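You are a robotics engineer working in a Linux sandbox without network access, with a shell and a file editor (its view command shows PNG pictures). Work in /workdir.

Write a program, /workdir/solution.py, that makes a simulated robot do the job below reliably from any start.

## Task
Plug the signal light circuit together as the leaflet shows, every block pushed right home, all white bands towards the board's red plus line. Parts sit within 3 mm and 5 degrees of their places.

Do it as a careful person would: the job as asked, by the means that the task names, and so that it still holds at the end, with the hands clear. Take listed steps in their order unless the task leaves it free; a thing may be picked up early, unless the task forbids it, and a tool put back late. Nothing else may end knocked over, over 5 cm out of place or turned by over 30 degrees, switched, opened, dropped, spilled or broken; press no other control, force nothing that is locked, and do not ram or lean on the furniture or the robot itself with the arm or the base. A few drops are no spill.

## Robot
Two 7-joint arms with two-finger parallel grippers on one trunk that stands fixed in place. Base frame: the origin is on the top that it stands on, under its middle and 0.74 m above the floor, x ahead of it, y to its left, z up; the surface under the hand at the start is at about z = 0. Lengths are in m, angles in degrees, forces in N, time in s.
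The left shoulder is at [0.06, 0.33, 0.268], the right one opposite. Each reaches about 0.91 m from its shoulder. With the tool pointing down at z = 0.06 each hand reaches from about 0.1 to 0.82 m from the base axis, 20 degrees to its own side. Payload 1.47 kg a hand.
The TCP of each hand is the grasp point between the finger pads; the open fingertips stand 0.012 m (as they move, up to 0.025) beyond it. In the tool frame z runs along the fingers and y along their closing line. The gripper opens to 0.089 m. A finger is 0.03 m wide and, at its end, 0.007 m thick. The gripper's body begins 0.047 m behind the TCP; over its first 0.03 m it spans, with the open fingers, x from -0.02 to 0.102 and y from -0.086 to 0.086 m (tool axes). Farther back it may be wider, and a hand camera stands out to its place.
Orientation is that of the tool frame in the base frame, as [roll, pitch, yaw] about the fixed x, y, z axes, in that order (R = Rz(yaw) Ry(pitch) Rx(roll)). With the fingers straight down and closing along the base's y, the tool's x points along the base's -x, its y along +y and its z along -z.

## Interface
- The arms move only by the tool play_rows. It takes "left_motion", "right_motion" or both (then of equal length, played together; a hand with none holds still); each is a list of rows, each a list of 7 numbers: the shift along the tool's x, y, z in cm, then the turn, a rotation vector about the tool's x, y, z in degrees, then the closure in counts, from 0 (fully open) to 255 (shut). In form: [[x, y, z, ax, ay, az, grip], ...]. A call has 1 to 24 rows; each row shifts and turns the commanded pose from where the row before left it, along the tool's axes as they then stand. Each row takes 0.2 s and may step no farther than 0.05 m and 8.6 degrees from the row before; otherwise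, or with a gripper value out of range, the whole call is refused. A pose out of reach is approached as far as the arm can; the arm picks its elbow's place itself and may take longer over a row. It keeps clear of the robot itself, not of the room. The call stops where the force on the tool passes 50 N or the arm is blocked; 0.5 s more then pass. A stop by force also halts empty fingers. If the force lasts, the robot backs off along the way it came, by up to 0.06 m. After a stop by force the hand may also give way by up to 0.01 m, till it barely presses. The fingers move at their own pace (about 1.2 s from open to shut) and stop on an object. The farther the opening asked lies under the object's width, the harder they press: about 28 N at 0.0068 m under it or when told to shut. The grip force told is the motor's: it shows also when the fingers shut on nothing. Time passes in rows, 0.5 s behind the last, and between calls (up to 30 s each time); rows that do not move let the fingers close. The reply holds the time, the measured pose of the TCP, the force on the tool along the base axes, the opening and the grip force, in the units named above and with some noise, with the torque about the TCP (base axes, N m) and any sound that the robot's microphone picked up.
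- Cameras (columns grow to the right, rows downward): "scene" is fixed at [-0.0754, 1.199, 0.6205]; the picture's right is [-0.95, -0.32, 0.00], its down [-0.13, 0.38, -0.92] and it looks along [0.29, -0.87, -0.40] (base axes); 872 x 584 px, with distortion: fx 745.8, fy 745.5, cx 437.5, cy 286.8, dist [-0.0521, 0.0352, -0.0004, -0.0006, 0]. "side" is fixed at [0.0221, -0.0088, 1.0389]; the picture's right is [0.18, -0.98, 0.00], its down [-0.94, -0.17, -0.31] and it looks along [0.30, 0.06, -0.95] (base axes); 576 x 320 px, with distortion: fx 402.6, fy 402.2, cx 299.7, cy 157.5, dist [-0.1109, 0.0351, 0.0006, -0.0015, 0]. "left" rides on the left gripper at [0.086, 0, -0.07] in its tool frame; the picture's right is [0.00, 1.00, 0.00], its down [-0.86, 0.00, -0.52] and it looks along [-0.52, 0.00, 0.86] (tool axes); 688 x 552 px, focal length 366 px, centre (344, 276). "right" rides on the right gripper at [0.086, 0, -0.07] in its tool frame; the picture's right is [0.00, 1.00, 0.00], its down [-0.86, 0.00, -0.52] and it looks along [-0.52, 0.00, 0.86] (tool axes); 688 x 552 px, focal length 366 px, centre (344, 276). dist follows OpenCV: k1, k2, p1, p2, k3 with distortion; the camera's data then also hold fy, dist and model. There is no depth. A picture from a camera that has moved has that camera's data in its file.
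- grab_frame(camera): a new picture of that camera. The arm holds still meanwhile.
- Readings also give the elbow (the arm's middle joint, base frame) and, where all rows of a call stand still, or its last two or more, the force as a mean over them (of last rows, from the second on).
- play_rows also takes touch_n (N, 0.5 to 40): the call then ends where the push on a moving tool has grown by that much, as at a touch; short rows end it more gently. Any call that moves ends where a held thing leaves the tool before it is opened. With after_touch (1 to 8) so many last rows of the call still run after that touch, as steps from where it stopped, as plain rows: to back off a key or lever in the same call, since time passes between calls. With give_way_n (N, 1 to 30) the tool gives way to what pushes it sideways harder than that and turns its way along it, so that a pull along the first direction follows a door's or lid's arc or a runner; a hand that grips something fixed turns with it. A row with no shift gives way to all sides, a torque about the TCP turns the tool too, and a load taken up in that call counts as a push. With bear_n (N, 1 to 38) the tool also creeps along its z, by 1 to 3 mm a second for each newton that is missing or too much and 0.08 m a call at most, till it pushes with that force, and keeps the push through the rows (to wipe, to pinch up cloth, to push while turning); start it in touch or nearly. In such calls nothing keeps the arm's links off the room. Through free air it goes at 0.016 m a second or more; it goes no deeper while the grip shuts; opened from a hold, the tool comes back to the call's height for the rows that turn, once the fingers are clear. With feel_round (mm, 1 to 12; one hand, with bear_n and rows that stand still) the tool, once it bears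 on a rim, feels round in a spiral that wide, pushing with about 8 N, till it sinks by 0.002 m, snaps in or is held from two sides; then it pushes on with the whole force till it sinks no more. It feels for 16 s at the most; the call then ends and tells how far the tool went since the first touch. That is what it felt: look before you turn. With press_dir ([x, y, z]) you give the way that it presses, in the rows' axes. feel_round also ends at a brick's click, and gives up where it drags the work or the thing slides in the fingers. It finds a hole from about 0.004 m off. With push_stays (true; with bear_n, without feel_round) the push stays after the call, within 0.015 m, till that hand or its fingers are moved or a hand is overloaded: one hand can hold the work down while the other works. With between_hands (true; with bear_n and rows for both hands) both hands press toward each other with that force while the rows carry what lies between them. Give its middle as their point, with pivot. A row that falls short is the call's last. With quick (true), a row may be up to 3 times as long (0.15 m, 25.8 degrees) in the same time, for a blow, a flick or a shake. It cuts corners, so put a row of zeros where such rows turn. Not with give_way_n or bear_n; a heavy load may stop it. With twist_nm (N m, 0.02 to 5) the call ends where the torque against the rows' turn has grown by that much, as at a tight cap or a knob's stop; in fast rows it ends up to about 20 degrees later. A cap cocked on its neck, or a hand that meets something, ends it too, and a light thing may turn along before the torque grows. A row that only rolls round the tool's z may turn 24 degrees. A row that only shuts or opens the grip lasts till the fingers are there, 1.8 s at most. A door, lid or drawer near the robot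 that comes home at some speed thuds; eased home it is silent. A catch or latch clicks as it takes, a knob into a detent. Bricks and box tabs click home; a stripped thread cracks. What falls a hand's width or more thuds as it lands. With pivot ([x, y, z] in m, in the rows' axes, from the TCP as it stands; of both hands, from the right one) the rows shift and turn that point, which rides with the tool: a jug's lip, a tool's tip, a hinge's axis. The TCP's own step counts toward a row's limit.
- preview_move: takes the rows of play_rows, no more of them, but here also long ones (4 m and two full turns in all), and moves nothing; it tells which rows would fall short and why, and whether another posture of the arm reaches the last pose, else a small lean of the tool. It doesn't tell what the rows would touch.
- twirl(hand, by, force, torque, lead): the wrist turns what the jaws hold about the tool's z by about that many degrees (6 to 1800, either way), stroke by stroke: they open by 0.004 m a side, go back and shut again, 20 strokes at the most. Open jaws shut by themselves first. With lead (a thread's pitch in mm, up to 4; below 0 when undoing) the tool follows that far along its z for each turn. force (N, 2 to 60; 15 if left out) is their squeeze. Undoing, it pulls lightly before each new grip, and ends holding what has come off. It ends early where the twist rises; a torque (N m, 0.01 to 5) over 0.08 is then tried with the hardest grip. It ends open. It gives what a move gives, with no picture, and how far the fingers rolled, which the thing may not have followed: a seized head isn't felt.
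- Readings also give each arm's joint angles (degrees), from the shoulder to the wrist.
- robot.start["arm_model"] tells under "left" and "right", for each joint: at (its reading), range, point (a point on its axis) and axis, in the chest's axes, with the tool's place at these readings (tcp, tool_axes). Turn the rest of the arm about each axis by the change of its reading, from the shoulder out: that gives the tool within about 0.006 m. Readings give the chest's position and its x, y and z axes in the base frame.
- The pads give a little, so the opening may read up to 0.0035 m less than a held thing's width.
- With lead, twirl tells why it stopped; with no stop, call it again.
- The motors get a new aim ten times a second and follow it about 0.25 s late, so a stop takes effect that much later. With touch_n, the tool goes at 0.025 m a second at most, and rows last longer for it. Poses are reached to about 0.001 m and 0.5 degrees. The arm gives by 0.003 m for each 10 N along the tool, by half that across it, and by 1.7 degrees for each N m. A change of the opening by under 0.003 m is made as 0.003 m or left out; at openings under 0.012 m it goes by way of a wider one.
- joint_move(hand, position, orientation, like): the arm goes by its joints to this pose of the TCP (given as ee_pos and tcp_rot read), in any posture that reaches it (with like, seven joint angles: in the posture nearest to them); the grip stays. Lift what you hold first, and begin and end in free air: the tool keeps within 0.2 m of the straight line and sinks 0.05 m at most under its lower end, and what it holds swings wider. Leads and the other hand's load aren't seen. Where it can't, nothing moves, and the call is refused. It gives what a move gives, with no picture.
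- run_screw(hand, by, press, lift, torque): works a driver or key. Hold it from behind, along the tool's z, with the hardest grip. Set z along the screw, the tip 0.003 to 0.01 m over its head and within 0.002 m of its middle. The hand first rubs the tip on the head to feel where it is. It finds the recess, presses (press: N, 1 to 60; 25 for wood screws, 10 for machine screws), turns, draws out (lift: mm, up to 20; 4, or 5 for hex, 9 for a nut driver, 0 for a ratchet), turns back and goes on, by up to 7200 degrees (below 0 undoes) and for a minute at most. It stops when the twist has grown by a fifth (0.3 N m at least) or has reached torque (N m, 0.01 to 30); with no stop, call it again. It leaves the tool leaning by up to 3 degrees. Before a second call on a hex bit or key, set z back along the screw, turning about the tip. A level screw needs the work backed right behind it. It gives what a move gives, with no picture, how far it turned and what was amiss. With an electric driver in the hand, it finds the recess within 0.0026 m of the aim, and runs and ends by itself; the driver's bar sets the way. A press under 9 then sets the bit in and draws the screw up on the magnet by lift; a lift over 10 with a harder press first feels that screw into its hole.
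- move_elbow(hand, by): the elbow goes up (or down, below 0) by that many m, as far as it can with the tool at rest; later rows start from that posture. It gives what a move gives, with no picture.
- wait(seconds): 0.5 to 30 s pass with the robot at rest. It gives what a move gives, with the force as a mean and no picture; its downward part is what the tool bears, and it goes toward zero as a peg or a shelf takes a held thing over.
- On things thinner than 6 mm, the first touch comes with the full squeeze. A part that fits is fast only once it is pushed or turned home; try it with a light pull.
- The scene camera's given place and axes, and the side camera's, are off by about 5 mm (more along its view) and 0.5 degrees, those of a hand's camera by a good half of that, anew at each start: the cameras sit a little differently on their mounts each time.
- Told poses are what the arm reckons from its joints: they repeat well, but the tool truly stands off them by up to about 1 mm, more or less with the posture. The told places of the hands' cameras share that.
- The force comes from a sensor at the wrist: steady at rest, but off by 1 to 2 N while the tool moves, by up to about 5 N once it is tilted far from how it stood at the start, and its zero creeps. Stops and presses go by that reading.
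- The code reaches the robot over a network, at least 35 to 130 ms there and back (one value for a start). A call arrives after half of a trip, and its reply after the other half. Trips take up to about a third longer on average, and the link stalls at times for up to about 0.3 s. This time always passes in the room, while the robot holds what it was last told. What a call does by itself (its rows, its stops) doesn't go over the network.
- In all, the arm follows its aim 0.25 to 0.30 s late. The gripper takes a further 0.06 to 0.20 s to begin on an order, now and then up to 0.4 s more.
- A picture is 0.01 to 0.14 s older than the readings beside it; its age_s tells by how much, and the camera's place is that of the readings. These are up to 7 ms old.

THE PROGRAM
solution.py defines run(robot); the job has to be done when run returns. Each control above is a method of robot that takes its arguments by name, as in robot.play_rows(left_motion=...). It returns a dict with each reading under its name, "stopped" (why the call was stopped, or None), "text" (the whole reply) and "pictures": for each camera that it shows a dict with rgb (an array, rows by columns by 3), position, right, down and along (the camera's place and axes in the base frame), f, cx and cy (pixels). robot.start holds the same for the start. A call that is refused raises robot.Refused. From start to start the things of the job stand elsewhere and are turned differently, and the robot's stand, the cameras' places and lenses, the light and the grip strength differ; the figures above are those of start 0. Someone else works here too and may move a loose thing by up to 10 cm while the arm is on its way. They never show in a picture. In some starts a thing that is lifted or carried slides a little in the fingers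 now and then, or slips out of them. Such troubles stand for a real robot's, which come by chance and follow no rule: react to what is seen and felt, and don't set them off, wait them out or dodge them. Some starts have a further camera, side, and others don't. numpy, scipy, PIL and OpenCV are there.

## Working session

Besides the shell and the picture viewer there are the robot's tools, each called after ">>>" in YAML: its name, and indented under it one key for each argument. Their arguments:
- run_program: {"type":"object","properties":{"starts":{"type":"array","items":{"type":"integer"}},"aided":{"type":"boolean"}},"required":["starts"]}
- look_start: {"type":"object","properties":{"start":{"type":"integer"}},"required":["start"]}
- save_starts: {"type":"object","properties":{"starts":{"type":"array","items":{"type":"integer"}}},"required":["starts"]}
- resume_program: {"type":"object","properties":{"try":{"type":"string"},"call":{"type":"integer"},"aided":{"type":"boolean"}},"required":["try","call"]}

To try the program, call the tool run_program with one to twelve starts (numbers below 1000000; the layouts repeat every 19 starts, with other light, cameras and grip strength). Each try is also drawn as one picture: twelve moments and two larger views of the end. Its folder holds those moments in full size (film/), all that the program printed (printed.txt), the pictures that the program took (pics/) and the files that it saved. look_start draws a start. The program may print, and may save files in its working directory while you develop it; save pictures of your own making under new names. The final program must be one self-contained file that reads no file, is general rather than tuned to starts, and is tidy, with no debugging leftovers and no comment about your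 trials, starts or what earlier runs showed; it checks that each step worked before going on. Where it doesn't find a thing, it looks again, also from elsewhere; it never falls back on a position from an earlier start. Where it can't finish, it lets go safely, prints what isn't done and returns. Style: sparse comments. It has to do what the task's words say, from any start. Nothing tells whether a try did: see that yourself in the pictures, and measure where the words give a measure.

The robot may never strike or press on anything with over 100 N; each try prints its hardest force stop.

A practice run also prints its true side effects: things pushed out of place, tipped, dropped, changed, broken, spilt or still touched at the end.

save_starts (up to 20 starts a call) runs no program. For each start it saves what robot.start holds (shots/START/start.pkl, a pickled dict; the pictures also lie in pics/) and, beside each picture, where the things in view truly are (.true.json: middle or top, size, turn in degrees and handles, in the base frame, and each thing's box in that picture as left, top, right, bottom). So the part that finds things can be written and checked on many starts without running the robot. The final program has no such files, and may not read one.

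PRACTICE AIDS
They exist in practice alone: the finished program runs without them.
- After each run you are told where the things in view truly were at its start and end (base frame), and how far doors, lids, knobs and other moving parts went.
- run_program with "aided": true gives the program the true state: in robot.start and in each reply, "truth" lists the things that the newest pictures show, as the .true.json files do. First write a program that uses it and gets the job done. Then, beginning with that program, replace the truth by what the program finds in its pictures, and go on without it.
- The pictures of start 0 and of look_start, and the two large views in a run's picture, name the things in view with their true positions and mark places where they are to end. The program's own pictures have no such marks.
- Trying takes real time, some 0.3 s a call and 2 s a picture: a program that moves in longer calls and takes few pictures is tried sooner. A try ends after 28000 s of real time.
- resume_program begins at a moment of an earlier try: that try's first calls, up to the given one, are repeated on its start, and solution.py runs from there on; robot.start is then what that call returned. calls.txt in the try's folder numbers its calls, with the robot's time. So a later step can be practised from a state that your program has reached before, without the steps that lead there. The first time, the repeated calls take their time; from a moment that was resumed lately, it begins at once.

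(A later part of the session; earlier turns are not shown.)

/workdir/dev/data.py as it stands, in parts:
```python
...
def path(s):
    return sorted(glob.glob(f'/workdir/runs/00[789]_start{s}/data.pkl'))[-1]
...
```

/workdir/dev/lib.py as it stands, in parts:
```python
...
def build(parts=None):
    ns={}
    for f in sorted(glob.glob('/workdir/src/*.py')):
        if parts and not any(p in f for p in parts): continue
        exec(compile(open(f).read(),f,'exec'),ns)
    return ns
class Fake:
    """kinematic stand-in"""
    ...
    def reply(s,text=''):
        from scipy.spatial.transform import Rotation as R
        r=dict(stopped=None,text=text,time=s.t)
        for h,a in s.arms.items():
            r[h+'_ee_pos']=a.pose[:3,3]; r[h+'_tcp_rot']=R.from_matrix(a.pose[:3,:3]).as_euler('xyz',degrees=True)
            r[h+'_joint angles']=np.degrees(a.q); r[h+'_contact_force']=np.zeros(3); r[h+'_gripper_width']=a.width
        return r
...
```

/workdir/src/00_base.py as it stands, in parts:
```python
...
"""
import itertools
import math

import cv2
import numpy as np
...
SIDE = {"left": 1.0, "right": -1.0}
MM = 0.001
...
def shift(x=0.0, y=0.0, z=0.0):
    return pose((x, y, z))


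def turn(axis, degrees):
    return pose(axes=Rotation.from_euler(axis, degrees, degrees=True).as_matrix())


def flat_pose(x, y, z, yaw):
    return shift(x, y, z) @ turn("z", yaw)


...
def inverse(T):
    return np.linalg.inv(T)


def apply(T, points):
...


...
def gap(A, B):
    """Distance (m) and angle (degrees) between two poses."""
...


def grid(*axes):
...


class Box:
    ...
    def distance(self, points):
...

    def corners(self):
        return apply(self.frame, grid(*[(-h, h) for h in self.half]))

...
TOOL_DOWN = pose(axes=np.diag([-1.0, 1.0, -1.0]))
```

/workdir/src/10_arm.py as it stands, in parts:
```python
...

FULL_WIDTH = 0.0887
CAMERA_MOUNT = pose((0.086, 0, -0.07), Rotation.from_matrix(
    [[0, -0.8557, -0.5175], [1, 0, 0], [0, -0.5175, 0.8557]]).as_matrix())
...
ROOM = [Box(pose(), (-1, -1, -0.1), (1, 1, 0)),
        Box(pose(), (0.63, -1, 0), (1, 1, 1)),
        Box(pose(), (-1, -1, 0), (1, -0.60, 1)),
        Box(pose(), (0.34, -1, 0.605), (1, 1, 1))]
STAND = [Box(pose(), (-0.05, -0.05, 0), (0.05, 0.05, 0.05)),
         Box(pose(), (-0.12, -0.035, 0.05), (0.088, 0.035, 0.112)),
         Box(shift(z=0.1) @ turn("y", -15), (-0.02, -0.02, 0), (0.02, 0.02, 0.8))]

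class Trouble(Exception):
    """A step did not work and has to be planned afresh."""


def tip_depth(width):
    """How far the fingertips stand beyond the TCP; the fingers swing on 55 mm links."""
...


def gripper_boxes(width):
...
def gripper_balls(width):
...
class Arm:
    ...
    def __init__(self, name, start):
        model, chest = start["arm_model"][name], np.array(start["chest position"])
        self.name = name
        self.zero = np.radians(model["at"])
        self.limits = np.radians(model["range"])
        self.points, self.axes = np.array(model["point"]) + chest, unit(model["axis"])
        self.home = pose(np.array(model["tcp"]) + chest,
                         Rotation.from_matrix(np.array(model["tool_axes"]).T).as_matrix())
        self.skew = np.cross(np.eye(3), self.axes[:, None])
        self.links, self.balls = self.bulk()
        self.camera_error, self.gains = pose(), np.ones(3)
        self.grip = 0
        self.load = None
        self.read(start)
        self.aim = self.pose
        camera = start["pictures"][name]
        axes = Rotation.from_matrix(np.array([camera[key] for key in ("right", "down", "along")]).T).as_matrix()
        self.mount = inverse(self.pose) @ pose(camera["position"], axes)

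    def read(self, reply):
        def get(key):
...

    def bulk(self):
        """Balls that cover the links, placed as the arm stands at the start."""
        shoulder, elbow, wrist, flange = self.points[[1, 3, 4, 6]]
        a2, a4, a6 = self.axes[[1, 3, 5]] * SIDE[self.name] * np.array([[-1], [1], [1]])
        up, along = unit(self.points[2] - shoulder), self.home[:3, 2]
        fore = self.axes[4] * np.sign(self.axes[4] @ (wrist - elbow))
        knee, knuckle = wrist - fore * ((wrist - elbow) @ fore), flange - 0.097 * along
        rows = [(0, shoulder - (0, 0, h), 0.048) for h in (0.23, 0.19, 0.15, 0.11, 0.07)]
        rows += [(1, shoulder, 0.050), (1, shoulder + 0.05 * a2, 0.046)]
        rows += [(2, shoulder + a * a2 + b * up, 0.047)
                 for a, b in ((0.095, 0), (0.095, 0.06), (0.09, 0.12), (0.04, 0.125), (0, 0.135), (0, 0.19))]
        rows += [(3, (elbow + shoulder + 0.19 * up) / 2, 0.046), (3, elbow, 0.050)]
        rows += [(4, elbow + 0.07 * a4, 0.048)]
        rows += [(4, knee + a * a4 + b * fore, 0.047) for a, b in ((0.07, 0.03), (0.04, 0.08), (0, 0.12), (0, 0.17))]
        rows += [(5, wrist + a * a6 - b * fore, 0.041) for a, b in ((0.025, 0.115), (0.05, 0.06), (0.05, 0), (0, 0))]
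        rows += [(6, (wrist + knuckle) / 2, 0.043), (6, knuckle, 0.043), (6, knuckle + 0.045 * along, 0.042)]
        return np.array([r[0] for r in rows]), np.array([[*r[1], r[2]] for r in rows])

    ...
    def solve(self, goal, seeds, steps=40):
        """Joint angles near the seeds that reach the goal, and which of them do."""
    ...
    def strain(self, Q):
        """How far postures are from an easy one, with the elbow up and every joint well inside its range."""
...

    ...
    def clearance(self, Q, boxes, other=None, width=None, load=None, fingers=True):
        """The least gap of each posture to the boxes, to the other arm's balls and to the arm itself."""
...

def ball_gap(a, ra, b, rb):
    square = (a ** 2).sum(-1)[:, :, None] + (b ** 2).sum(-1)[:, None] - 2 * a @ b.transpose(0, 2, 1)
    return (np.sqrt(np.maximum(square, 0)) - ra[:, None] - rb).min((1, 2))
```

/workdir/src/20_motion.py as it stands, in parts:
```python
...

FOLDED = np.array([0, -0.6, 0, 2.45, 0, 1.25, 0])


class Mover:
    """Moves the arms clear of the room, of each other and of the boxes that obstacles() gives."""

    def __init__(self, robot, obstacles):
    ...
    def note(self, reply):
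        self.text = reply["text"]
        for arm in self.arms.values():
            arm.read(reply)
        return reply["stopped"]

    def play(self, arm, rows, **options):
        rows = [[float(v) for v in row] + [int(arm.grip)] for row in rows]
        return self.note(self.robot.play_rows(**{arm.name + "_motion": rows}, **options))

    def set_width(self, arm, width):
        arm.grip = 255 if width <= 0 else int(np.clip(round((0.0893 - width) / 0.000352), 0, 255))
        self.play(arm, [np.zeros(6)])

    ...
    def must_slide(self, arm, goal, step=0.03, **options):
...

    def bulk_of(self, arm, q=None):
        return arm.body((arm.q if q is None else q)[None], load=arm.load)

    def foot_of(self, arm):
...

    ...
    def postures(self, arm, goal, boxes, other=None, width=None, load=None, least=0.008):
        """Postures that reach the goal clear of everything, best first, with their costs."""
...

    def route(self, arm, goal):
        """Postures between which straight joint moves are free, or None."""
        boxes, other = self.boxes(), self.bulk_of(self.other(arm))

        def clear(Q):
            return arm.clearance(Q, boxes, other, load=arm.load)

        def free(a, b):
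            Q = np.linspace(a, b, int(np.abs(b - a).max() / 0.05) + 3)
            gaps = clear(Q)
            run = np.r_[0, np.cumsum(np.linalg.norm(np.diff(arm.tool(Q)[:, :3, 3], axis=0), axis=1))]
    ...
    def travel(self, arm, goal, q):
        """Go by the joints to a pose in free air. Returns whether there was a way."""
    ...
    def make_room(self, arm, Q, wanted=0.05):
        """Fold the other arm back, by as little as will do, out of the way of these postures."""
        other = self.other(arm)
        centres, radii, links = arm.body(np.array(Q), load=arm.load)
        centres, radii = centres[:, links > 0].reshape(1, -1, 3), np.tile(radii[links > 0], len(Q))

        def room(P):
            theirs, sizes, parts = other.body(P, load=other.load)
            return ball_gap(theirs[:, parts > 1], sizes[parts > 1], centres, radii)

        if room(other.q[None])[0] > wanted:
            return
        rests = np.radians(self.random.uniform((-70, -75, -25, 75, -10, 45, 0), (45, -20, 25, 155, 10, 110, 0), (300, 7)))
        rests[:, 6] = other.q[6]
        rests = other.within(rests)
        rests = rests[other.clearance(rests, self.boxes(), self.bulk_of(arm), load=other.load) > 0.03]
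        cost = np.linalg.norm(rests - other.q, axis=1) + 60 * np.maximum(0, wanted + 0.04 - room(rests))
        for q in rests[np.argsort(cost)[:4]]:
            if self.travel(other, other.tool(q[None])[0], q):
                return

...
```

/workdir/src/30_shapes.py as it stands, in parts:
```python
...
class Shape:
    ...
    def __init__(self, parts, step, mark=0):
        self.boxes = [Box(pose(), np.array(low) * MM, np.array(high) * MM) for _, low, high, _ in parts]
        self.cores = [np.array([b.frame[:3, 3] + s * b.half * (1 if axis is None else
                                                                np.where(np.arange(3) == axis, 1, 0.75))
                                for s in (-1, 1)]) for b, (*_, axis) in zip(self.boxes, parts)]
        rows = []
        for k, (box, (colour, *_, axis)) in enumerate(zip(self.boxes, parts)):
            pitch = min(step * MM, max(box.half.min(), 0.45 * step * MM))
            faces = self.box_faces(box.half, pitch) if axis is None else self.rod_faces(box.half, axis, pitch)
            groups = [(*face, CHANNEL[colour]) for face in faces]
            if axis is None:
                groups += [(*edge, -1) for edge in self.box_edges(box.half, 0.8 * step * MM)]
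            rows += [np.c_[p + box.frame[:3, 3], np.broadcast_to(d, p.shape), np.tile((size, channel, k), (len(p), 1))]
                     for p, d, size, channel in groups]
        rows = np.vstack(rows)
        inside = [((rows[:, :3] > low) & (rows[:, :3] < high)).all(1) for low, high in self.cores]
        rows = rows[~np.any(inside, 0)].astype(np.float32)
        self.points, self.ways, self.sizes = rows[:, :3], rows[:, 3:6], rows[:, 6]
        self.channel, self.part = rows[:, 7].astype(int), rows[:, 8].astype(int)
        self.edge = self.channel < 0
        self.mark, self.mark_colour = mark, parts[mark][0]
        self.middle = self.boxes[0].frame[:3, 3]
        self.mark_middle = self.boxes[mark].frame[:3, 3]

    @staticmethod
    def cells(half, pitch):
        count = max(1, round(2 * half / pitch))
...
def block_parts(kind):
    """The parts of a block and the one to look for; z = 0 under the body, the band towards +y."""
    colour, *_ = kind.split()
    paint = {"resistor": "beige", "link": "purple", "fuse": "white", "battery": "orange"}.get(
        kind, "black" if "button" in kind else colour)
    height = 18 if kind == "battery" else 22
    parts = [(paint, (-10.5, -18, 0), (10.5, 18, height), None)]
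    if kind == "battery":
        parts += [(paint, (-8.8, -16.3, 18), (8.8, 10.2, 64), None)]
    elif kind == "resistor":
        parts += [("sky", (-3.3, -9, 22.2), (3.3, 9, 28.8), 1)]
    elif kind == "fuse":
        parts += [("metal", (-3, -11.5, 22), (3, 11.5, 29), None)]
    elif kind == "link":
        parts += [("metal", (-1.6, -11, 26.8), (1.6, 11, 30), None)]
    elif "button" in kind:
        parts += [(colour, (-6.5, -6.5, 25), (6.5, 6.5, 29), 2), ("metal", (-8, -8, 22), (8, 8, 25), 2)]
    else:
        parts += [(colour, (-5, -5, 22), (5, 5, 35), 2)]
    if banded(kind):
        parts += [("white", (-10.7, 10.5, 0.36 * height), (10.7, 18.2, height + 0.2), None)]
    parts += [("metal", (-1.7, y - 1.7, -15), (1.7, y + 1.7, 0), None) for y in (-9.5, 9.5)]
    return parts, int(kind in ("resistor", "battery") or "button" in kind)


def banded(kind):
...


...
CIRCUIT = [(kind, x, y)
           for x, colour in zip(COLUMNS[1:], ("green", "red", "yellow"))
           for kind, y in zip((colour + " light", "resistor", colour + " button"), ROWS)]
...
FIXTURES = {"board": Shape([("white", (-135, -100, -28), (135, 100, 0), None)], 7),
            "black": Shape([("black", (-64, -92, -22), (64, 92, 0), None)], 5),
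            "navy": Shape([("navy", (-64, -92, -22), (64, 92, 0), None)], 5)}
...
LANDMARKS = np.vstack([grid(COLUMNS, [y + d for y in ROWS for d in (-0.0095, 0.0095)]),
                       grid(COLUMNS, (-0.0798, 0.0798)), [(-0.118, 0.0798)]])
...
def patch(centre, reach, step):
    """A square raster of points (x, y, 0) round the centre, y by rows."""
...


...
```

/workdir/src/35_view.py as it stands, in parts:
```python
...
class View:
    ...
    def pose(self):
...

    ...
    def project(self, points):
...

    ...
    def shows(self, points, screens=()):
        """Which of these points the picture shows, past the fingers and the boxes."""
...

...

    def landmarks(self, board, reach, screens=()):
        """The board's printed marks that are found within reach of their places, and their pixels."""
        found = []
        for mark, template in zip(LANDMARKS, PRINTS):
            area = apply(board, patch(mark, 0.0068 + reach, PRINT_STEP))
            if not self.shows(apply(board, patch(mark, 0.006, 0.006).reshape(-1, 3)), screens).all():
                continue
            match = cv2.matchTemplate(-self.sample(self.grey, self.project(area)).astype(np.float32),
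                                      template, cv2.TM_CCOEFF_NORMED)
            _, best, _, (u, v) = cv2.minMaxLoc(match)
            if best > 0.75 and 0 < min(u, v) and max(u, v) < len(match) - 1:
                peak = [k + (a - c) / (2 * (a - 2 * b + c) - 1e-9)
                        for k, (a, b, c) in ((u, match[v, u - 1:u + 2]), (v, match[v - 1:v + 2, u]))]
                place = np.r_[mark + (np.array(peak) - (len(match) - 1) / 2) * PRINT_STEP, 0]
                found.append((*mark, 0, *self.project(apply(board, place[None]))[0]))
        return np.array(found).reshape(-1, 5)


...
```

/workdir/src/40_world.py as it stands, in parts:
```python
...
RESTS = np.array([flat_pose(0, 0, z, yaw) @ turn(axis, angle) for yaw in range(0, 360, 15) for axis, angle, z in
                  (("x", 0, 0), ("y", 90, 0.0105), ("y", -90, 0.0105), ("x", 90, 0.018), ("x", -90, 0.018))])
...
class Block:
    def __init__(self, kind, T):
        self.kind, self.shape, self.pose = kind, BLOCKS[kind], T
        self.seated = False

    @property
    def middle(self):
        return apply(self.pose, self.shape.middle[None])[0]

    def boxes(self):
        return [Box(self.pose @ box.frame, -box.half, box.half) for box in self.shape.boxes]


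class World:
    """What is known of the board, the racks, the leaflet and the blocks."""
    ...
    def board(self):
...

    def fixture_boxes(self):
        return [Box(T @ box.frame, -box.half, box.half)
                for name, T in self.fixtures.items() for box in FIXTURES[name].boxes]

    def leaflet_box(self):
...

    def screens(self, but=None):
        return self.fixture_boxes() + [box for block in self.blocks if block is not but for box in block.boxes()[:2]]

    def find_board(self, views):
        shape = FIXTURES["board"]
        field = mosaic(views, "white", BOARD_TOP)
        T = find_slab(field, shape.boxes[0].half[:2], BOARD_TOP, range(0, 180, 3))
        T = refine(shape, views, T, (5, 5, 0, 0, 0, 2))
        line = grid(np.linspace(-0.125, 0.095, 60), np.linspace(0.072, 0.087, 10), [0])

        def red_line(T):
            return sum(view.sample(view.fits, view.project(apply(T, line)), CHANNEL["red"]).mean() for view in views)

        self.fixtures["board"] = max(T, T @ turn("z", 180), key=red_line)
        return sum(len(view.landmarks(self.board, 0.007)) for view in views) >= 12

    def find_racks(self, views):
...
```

```bash
cd /workdir && python - <<'EOF'
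s=open('src/10_arm.py').read()
s=s.replace("""        self.grip = 0
        self.load = None
""","""        self.closure = 0
        self.block = self.grip = self.hold = None
""")
s=s.replace("""    def bulk(self):""","""    @property
    def load(self):
        \"\"\"Balls in the tool's frame that cover the block in the hand.\"\"\"
        return None if self.block is None else self.block.balls(self.hold)

    def bulk(self):""")
s=s.replace("""def ball_gap(""","""def box_gaps(tools, parts, boxes):
    \"\"\"For each tool pose, the gap from each of the tool's parts to the nearest box, by separating axes.\"\"\"
    halves, sizes = np.array([box.half for box in boxes])[:, None], np.array([part.half for part in parts])
    relative = inverse(np.array([box.frame for box in boxes])) @ tools[:, None]
    R, centres = relative[..., :3, :3], apply(relative, np.array([part.frame[:3, 3] for part in parts]))
    theirs = np.abs(centres) - halves - sizes @ np.abs(R).swapaxes(-1, -2)
    ours = np.abs(centres @ R) - sizes - halves @ np.abs(R)
    return np.maximum(theirs, ours).max(-1).min(1)


def gripper_gap(tools, width, boxes):
    \"\"\"The gripper's least gap to the boxes, with a further margin round all but the fingers.\"\"\"
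    margins = np.array([0, 0, 2, 2, 2] * 2 + [5] * 5) * MM
    return (box_gaps(tools, gripper_boxes(width), boxes) - margins).min(1)


def ball_gap(""")
s=s.replace("""

class Trouble""","""FEET = [Box(flat_pose(0.06, side * 0.33, 0, yaw), (-r, -0.42 * r, 0), (r, 0.42 * r, high))
        for side in (-1, 1) for yaw in (0, 45, 90, 135) for r, high in ((0.064, 0.012), (0.047, 0.2))]


class Trouble""")
s=s.replace("FULL_WIDTH = 0.0887\n","FULL_WIDTH = 0.088\n")
open('src/10_arm.py','w').write(s)

s=open('src/00_base.py').read()
s=s.replace("""    def corners(self):""","""    def moved(self, T):
        return Box(T @ self.frame, -self.half, self.half)

    def corners(self):""")
s=s.replace("import itertools\nimport math\n","import itertools\nimport math\nfrom collections import namedtuple\n")
open('src/00_base.py','w').write(s)

s=open('src/20_motion.py').read()
s=s.replace("[int(arm.grip)]","[arm.closure]").replace("arm.grip = 255","arm.closure = 255")
s=s.replace("""        for arm in self.arms.values():
            arm.read(reply)
        return reply["stopped"]
""","""        for arm in self.arms.values():
            arm.read(reply)
        return reply["stopped"]

    def rest(self):
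        self.note(self.robot.wait(seconds=0.5))
""")
s=s.replace("""    def bulk_of(self""","""    def creep_to(self, arm, goal, **options):
        \"\"\"Slide to the goal and take out what the arm then still misses it by.\"\"\"
        self.must_slide(arm, goal, **options)
        for _ in range(2):
            if gap(arm.pose, goal)[0] > 0.0005:
                self.must_slide(arm, pose(0.8 * (goal - arm.pose)[:3, 3]) @ arm.aim)

    def bulk_of(self""")
s=s.replace("""    def route(self, arm, goal):
        \"\"\"Postures between which straight joint moves are free, or None.\"\"\"
        boxes, other = self.boxes(), self.bulk_of""","""    def reach(self, arm, poses, width, load=None):
        \"\"\"The cost and postures of the easiest way to slide through these poses, or None.\"\"\"
        boxes, foot = self.boxes(), self.foot_of(self.other(arm))
        Q, cost = self.postures(arm, poses[0], boxes, foot, width, load)
        chain, cost = [Q[:8]], cost[:8]
        for goal in poses[1:]:
            if np.isfinite(cost).any():
                Q, done = arm.solve(goal, chain[-1])
                done &= (arm.clearance(Q, boxes, foot, width, fingers=False) > 0.004) & (np.abs(Q - chain[-1]).max(1) < 0.7)
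                chain, cost = chain + [Q], np.where(done, cost + 0.3 * arm.strain(Q), np.inf)
        if np.isfinite(cost).any():
            return Way(cost.min(), poses, [Q[cost.argmin()] for Q in chain])
        return None

    def route(self, arm, goal):
        \"\"\"Postures between which straight joint moves are free, or None.\"\"\"
        boxes, other = self.boxes() + [CLUTTER], self.bulk_of""")
s=s.replace('''FOLDED = np.array([0, -0.6, 0, 2.45, 0, 1.25, 0])
''','''FOLDED = np.array([0, -0.6, 0, 2.45, 0, 1.25, 0])
# Hands travel above all that may stand on the table, wherever it has got to.
CLUTTER = Box(pose(), (-1, -1, 0), (1, 1, 0.074))
TRAVEL_HEIGHT = 0.098
Way = namedtuple("Way", "cost poses postures")
''')
s=s.replace("other.clearance(rests, self.boxes(), self.bulk_of(arm)","other.clearance(rests, self.boxes() + [CLUTTER], self.bulk_of(arm)")
open('src/20_motion.py','w').write(s)

s=open('src/30_shapes.py').read()
s=s.replace("""        self.mark_middle = self.boxes[mark].frame[:3, 3]
""","""        self.mark_middle = self.boxes[mark].frame[:3, 3]
        corners = np.vstack([box.corners() for box in self.boxes])
        self.bounds, self.top = Box(pose(), corners.min(0), corners.max(0)), corners[:, 2].max()
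""")
s=s.replace("(-5, -5, 22), (5, 5, 35)","(-5, -5, 22), (5, 5, 35.7)")
open('src/30_shapes.py','w').write(s)

s=open('src/40_world.py').read()
s=s.replace("""        self.seated = False
""","""        self.slot = None
""")
s=s.replace("""        return [Box(self.pose @ box.frame, -box.half, box.half) for box in self.shape.boxes]
""","""        return [box.moved(self.pose) for box in self.shape.boxes]

    def balls(self, T):
        return np.array([[*(T @ box.frame)[:3, 3], np.linalg.norm(box.half) * 0.9] for box in self.shape.boxes])
""")
s=s.replace("""        return [Box(T @ box.frame, -box.half, box.half)
                for name, T in self.fixtures.items() for box in FIXTURES[name].boxes]
""","""        return [FIXTURES[name].boxes[0].moved(T) for name, T in self.fixtures.items()]
""")
s=s.replace("""    def screens(self, but=None):""","""    def obstacles(self):
        if self.leaflet is None:
            return [Box(shift(0.40) @ turn("y", 30), (0, -1, 0), (0.2, 1, 0.31))]
        return [self.leaflet_box(), *self.fixture_boxes(), *(b.shape.bounds.moved(b.pose) for b in self.blocks)]

    def surroundings(self, point):
        \"\"\"All that fingers could meet near this point.\"\"\"
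        boxes = [self.leaflet_box(), *self.fixture_boxes(), *ROOM, *STAND, *FEET]
        boxes += [box for block in self.blocks for box in block.boxes() if box.distance(point) < 0.12]
        return [box for box in boxes if box.distance(point) < 0.2]

    def move_board(self, T):
        for block in self.blocks:
            if block.slot is not None:
                block.pose = T @ inverse(self.board) @ block.pose
        self.fixtures["board"] = T

    def track_board(self, view, screens=()):
        \"\"\"Set the board's pose by one near picture. Returns whether the board is about where it was.\"\"\"
        screens = [*screens, *(box for block in self.blocks for box in block.boxes()[:2])]
        expected = sum(view.clear_of(self.board, mark, screens) for mark in LANDMARKS)
        marks, begin = view.landmarks(self.board, 0.005, screens), self.board
        if len(marks) < 0.4 * expected - 1:
            return False

        def moved(x):
            return begin @ flat_pose(x[0] * MM, x[1] * MM, 0, x[2])

        def misses(x):
            return np.r_[x * (0.7, 0.7, 3), (view.project(apply(moved(x), marks[:, :3])) - marks[:, 3:]).ravel()]

        if len(marks) >= 2:
            self.move_board(moved(least_squares(misses, np.zeros(3), loss="soft_l1").x))
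        return True

    def screens(self, but=None):""")
s=s.replace("""        self.fixtures["board"] = max(T, T @ turn("z", 180), key=red_line)
        return sum(len(view.landmarks(self.board, 0.007)) for view in views) >= 12
""","""        T = max(T, T @ turn("z", 180), key=red_line)
        if sum(len(view.landmarks(T, 0.007)) for view in views) < 8:
            return False
        self.move_board(T)
        return True
""")
open('src/40_world.py','w').write(s)

s=open('src/35_view.py').read()
s=s.replace("""            if not self.shows(apply(board, patch(mark, 0.006, 0.006).reshape(-1, 3)), screens).all():
                continue
""","""            if not self.clear_of(board, mark, screens):
                continue
""")
s=s.replace("""    def landmarks(self""","""    def clear_of(self, board, mark, screens):
        return self.shows(apply(board, patch(mark, 0.006, 0.006).reshape(-1, 3)), screens).all()

    def landmarks(self""")
open('src/35_view.py','w').write(s)
EOF
cat > src/50_grips.py <<'EOF'


# ---------------------------------------------------------------- choosing how to take a block

# The tool's pose is in the block's frame. A block is held to "plug" it in, to "pass" it on or to "shift" it.
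Grip = namedtuple("Grip", "cost use tool width opening")
USE_COST = {"plug": 0.0, "pass": 1.5, "shift": 4.0}


def contact(shape, axis):
    """The width of a block along this axis, and the points of its middle plane behind which pads can bear."""
    body = shape.boxes[0]
    if axis == 2:
        level = shape.bounds.frame[2, 3]
        return 2 * shape.bounds.half[2], np.array([(x, y, level) for x in (-0.002, 0.002) for y in (-0.0115, 0.0115)])
    spans = [[0] if a == axis else np.linspace(-h, h, 9) * 0.9 for a, h in enumerate(body.half)]
    return 2 * body.half[axis], grid(*spans) + shape.middle


def face_grip(shape, flip):
    """The plain grip from above, on the two broad faces."""
    return Grip(0.0, "plug", shift(z=0.004 + tip_depth(0.021)) @ turn("z", 90 + flip) @ TOOL_DOWN, 0.021, 0.033)


def grips(block, boxes):
    """For each way in which the open fingers get round the block, the best grip."""
    up, found = block.pose[2, :3], []
    for axis, angle, flip in itertools.product(range(3), range(0, 360, 15), (1, -1)):
        across = flip * np.eye(3)[axis]
        along = np.roll([0, math.cos(math.radians(angle)), math.sin(math.radians(angle))], axis)
        lean = math.degrees(math.acos(np.clip(-along @ up, -1, 1)))
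        if lean > 50 or abs(up[axis]) > 0.6:
            continue
        axes = np.array([np.cross(across, along), across, along]).T
        width, points = contact(block.shape, axis)
        ends = points.mean(0) + grid(np.arange(-15, 16, 3), [0], (13, 10, 7, 5, 2, -1, -4)) * MM @ axes.T
        on_pad = (points - ends[:, None]) @ axes
        share = ((np.abs(on_pad[..., 0]) < 0.0145) & (on_pad[..., 2] < -0.0005)).mean(1)
        cost = 1 - share + 0.3 * (lean / 30) ** 2 + 15 * np.abs(on_pad[..., 0].mean(1))
        usable = share > (0.99 if axis == 2 else 0.22)
        if axis == 0:
            use, cost = "plug", cost + 3 * (1 + along[2])
            usable &= (along[2] < -0.7) & (ends[:, 2] - 0.015 * abs(axes[2, 0]) > 0.0035)
        elif axis == 1 and axes[2, 0] < 0 and -0.3 < along[2] < 0.55 and abs(along[0]) > 0.8:
            use = "pass"
        else:
            use = "shift"
        tools = np.array([pose(end - along * tip_depth(width), axes) for end in ends])[usable]
        options = []
        for margin, extra in ((0.006, 0), (0.004, 0.05), (0.0025, 0.3)) if len(tools) else ():
            opening = min(width + 2 * margin, FULL_WIDTH)
            room = np.minimum(*(gripper_gap(block.pose @ tools, w, boxes) for w in (opening, width + 0.005)))
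            total = np.where(room > 0.0014, cost[usable] + extra + 200 * np.maximum(0, 0.0024 - room), np.inf)
            options.append(Grip(total.min() + USE_COST[use], use, tools[total.argmin()], width, opening))
        found += sorted((grip for grip in options if np.isfinite(grip.cost)), key=lambda grip: grip.cost)[:1]
    return sorted(found, key=lambda grip: grip.cost)


def raised(tool, load=None):
    """The pose straight above, at which the fingers and what they hold can travel."""
    balls = gripper_balls(0.03) if load is None else np.vstack([gripper_balls(0.03), load])
    return shift(z=max(0.02, TRAVEL_HEIGHT - (apply(tool, balls[:, :3])[:, 2] - balls[:, 3]).min())) @ tool


def cheapest(options):
    return min((option for option in options if option), key=lambda option: option[0], default=None)


class Planner:
    def __init__(self, mover, world):
        self.mover, self.world = mover, world

    def way_in(self, arm, block, grip, T=None):
        """The way from above to the grip on the block."""
        tool = (block.pose if T is None else T) @ grip.tool
        near = tool @ shift(z=-0.03)
        return self.mover.reach(arm, [raised(near), near, tool], grip.opening)

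    def way_down(self, arm, block, tool, width, places):
        """The way down that puts the block at the easiest of these places, and that place."""
        load, options = block.balls(inverse(tool)), []
        for T in places:
            boxes = [box for box in self.world.surroundings(T[:3, 3]) if block not in self.world.blocks
                     or not any(np.allclose(box.frame, own.frame) for own in block.boxes())]
            if gripper_gap((T @ tool)[None], width + 0.008, boxes)[0] > 0.0005:
                way = self.mover.reach(arm, [raised(T @ tool, load), T @ tool], width, load)
                options.append(way and (way.cost, way, T))
        return cheapest(options)

    def seats(self, block, slot):
        return [self.world.board @ flat_pose(*slot, 0, flip) for flip in ((0,) if banded(block.kind) else (0, 180))]

    def pick(self, blocks, slot, uses=tuple(USE_COST)):
        """The cheapest of all ways to take one of these blocks: cost, arm, block, grip and way."""
        options = [(block, grip) for block in blocks for grip in grips(block, self.world.surroundings(block.middle))
                   if grip.use in uses]
        best = None
        for block, grip in sorted(options, key=lambda option: option[1].cost):
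            for arm in self.mover.arms.values():
                if best and grip.cost > best[0]:
                    return best
                way = self.way_in(arm, block, grip)
                if way and grip.use == "plug":
                    then = self.way_down(arm, block, grip.tool, grip.width, self.seats(block, slot))
                elif way and grip.use == "shift":
                    then = self.free_spot(arm, block, grip.tool, grip.width, block.pose)
                else:
                    then = (0.0,)
                if way and then:
                    best = cheapest([best, (grip.cost + way.cost + then[0], arm, block, grip, way)])
        return best

    def free_spot(self, arm, block, tool, width, T):
        """Where to lay a block that is now at T, so that it can be taken by its ends."""
        others = [box for box in self.world.obstacles() + STAND + FEET if box.distance(T[:3, 3]) > 0.003
                  or box.half.max() > 0.05]
        upright = abs(tool[0, 1]) > 0.7
        rests = RESTS[np.abs(RESTS[:, 2, 2 if upright else 0]) > 0.9]
        rests = rests[(rests @ tool)[:, 2, 2] < -0.6]
        spots = grid(np.arange(0.15, 0.43, 0.02), np.arange(-0.36, 0.37, 0.02), [0.01])
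        room = np.min([box.distance(spots) for box in others], 0)
        spots = spots[room > 0.042]
        places = np.array([shift(x, y) @ rest for x, y, _ in spots for rest in rests]).reshape(-1, 4, 4)
        if not len(places):
            return None
        low = apply(places, block.shape.bounds.corners())[..., 2].min(1)
        low = np.minimum(low, apply(places @ tool, gripper_boxes(width)[0].corners())[..., 2].min(1) - 0.002)
        places[:, 2, 3] -= low
        places = places[box_gaps(places, [block.shape.bounds], others)[:, 0] > 0.022]
        turned = np.linalg.norm(places[:, :3, :3] - T[:3, :3], axis=(1, 2))
        effort = 5 * np.linalg.norm(places[:, :3, 3] - T[:3, 3], axis=1) + 0.1 * turned + 3 * np.abs(places[:, 1, 3])
        for place in places[np.argsort(effort)][:90:3]:
            down = self.way_down(arm, block, tool, width, [place])
            if down and (upright or self.passable(block, place)):
                return down
        return None

    def passable(self, block, T):
        side = np.sign(T[2, 0])
        axes = np.array([(0, 0, -1), (0, -side, 0), (-side, 0, 0)]).T
        grip = Grip(0.0, "pass", pose(block.shape.middle + (side * 0.017, 0, 0), axes), 0.036, 0.048)
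        return (gripper_gap((T @ grip.tool)[None], grip.opening, [self.world.leaflet_box(), *STAND, *FEET])[0] > 0.01
                and any(self.way_in(arm, block, grip, T) for arm in self.mover.arms.values()))

    def meeting(self, giver, slot):
        """Where the hands meet in a V: cost, the giver's way, the taker's way and its grip."""
        taker, block, side = self.mover.other(giver), giver.block, SIDE[giver.name]
        tool = inverse(giver.hold)
        takes = [face_grip(block.shape, flip) for flip in (0, 180)]
        later = [self.way_down(taker, block, grip.tool, grip.width, self.seats(block, slot)) for grip in takes]
        for x, z, tilt, yaw in ((0.32, 0.22, 45, 0), (0.30, 0.24, 30, 0), (0.28, 0.26, 45, 25), (0.28, 0.26, 45, -25)):
            T = flat_pose(x, 0, z, yaw) @ turn("x", side * tilt) @ turn("z", -90 * side * np.sign(tool[0, 2]))
            give, options = self.mover.reach(giver, [T @ tool, T @ tool @ shift(z=-0.07)], 0.046), []
            for grip, then in zip(takes, later):
                poses = [T @ grip.tool @ shift(z=-back) for back in (block.shape.top + 0.03, 0.03, 0)]
                take = give and then and self.mover.reach(taker, poses, grip.opening)
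                options.append(take and (take.cost + then[0], give, take, grip))
            if cheapest(options):
                return cheapest(options)
        return None
EOF
cat > dev/t_plan.py <<'EOF'
import sys,time; sys.path.insert(0,'/workdir/dev')
from lib import *
np.set_printoptions(linewidth=200,precision=3,suppress=True)
ns=build(); globals().update(ns)
for s in map(int,sys.argv[1:]):
    w=World(); _,w.fixtures,w.leaflet=pickle.load(open(f'/tmp/calib{s}.pkl','rb'))
    w.blocks=[Block(k,T) for k,T,r in pickle.load(open(f'/workdir/dev/blocks{s}.pkl','rb'))]
    m=Mover(Fake(s),w.obstacles); P=Planner(m,w); out=[]; t0=time.time()
    for kind,*slot in CIRCUIT:
        bs=[b for b in w.blocks if b.kind==kind and b.slot is None]
        r=P.pick(bs,slot)
        if r is None: out.append(f'!!NONE {kind} {bs[0].middle} grips {[(g.use,round(g.cost,1)) for g in grips(bs[0],w.surroundings(bs[0].middle))][:6]}'); b=bs[0]
        else:
            c,arm,b,g,way=r; lean=np.degrees(np.arccos(-way.poses[-1][2,2]))
            txt=f"{g.use[:2]}{'xyz'[np.abs(g.tool[:3,1]).argmax()] if g.use=='shift' else ''}{arm.name[0].upper()}{c-USE_COST[g.use]:.1f}"+(f'/{lean:.0f}°' if lean>5 else '')
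            if g.use=='pass':
                w.blocks.remove(b); arm.block,arm.hold=b,inverse(g.tool); mt=P.meeting(arm,slot); arm.block=None; w.blocks.append(b)
                txt+=' NOMEET' if mt is None else f'+{mt[0]:.1f}'
            out.append(txt)
        b.slot=slot; b.pose=w.board@shift(*slot)
    print(s,'%.0fs'%(time.time()-t0),' '.join(out),flush=True)
EOF
export OMP_NUM_THREADS=1 OPENBLAS_NUM_THREADS=1; sed -i 's/        self.move_board(T)\n        return True/&/' src/40_world.py; (python dev/t_plan.py 0 1 2 3 4 5 6 7 8 9 >/tmp/o1 2>&1 & python dev/t_plan.py 10 11 12 13 14 15 16 17 18 > /tmp/o2 2>&1; wait); cat /tmp/o1 /tmp/o2
```

```text
0 5s plR0.5 plL0.6 plL0.9/15° paR1.2+0.5 plL0.7 paR0.2+0.5 paL0.6+0.4 paL0.3+0.4 plR0.5 !!NONE link [ 0.361 -0.221  0.011] grips [] plL0.7 plL1.3
/workdir/dev/t_plan.py:14: RuntimeWarning: invalid value encountered in arccos
  c,arm,b,g,way=r; lean=np.degrees(np.arccos(-way.poses[-1][2,2]))
1 5s plR0.6 plL0.6 shzR1.2 paR0.4+0.6 plR0.6 plR0.6 paL0.6+0.5 paL0.7+0.4 plL0.6 plR2.8/45° paL0.9/30° NOMEET paL0.8/15°+0.7
2 6s plR0.6 plR0.5 plR0.7 plR0.5 plL0.6 plR0.6 paL0.7+0.5 paL0.3+0.4 plL0.5 plL0.8 !!NONE fuse [0.279 0.351 0.011] grips [] plL1.3
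3 5s plR0.6 plL0.5 paR0.9/15°+0.4 paR0.9+0.5 plL0.5 plR0.5 plL0.6 paL0.6/15°+0.4 plL0.6 plR0.6 plL0.5 shzL0.5
4 5s paL0.5+0.5 plL0.5 shyL2.9/45° !!NONE red light [0.222 0.257 0.011] grips [] plL0.6 !!NONE red button [ 0.358 -0.311  0.011] grips [] plL0.6 paL0.4+0.4 plR0.5 plL0.6 paL1.0+0.4 paL0.8/15°+0.4
5 6s !!NONE green light [ 0.449 -0.189  0.011] grips [] plL0.6 plR0.9 paR0.8/15°+0.5 plL0.6 plR0.6 plL0.5 shzL0.1 plR0.5 shzR0.2 plL0.8 paL0.7+0.7
6 6s plR0.6 plL0.5 plR0.5 paR0.5+0.5 plL0.5 !!NONE red button [ 0.452 -0.348  0.011] grips [] plL0.6 plL0.7 plL0.8 plR0.7 plL0.5 paL0.7/15°+0.4
7 6s plR0.6 plL0.5 plR0.7 paR0.3+0.5 plR0.5 plR0.6 plL0.6 !!NONE resistor [ 0.171 -0.318  0.011] grips [('shift', np.float64(4.1))] plL0.6 plL0.8 plR0.6 plL1.5
8 6s shzR0.3 plL0.5 plR0.7 paR0.4+0.6 plR0.5 plR0.6 plL0.6 shzL0.4 paL0.4+0.4 plR2.7/45° plL0.9/15° shzL0.6/15°
9 6s paR0.4+0.5 plL0.5 plR0.9 shzR0.5 plL0.6 paR0.3+0.4 paL0.5+0.4 plL0.8 !!NONE yellow button [ 0.361 -0.09   0.011] grips [] paR0.3+0.4 plL0.7 plL1.3
10 6s plR0.5 plL0.5 plR0.8 plR0.7 plL0.6 plR0.5 paL1.5/15°+0.5 paL0.5/15°+0.4 plR0.5 plR0.6 plL0.7 shzL0.1
11 5s plR0.5 plL0.6 plR0.9 plR0.7 paL0.4+0.4 plR0.5 paL0.3+0.4 !!NONE resistor [0.449 0.29  0.011] grips [] plR0.5 plL0.6 plL0.7 paL0.5+0.5
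12 6s paR0.4+0.6 plL0.6 plR0.8 paR0.7+0.5 plL0.7 plR0.5 plL0.7 paL0.3+0.4 plR0.5 plR0.6 plL0.7 paL0.5+0.4
/workdir/dev/t_plan.py:14: RuntimeWarning: invalid value encountered in arccos
  c,arm,b,g,way=r; lean=np.degrees(np.arccos(-way.poses[-1][2,2]))
13 5s plR0.5 plL0.5 plR0.7 paR0.9+0.5 plL0.6 plR0.5 plL0.6 paL0.4+0.4 plR0.5 plL0.6 plL0.7 paL0.5+0.4
14 6s plL0.6 plL0.5 plR0.9 paR0.7/15°+0.5 plL0.5 paR0.3+0.4 paL0.4+1.0 plL0.6 plR0.5 plR0.6 plL0.8 shzL0.2
15 7s paR1.1+0.6 plL0.6 plR0.9 paR0.7/15°+0.5 plL0.7 plR0.5 plL0.6 plL0.8 plR0.5 plR0.7 plL0.8 plL1.2
16 5s plR0.5 plL0.6 plR0.7 paR0.4+0.5 plL0.6 plR0.6 plL0.7 paL0.4+0.5 plR0.5 plR0.6 plL0.7 paL0.5+0.5
17 5s plR0.5 plL0.5 plR0.8 paR0.9/15°+0.5 plL0.6 plR0.5 paL0.8+0.4 paL0.4+0.4 plR0.5 paL0.5+0.5 paL0.6/15°+0.5 paL0.5/15°+0.5
18 6s plR0.5 plR0.6 plR1.2/15° plR1.0/15° plR0.7 paR0.3+0.5 plR0.9 shzL1.2 !!NONE yellow button [ 0.201 -0.088  0.011] grips [] plL0.8 paL0.8/15°+0.4 plL1.8/15°
```

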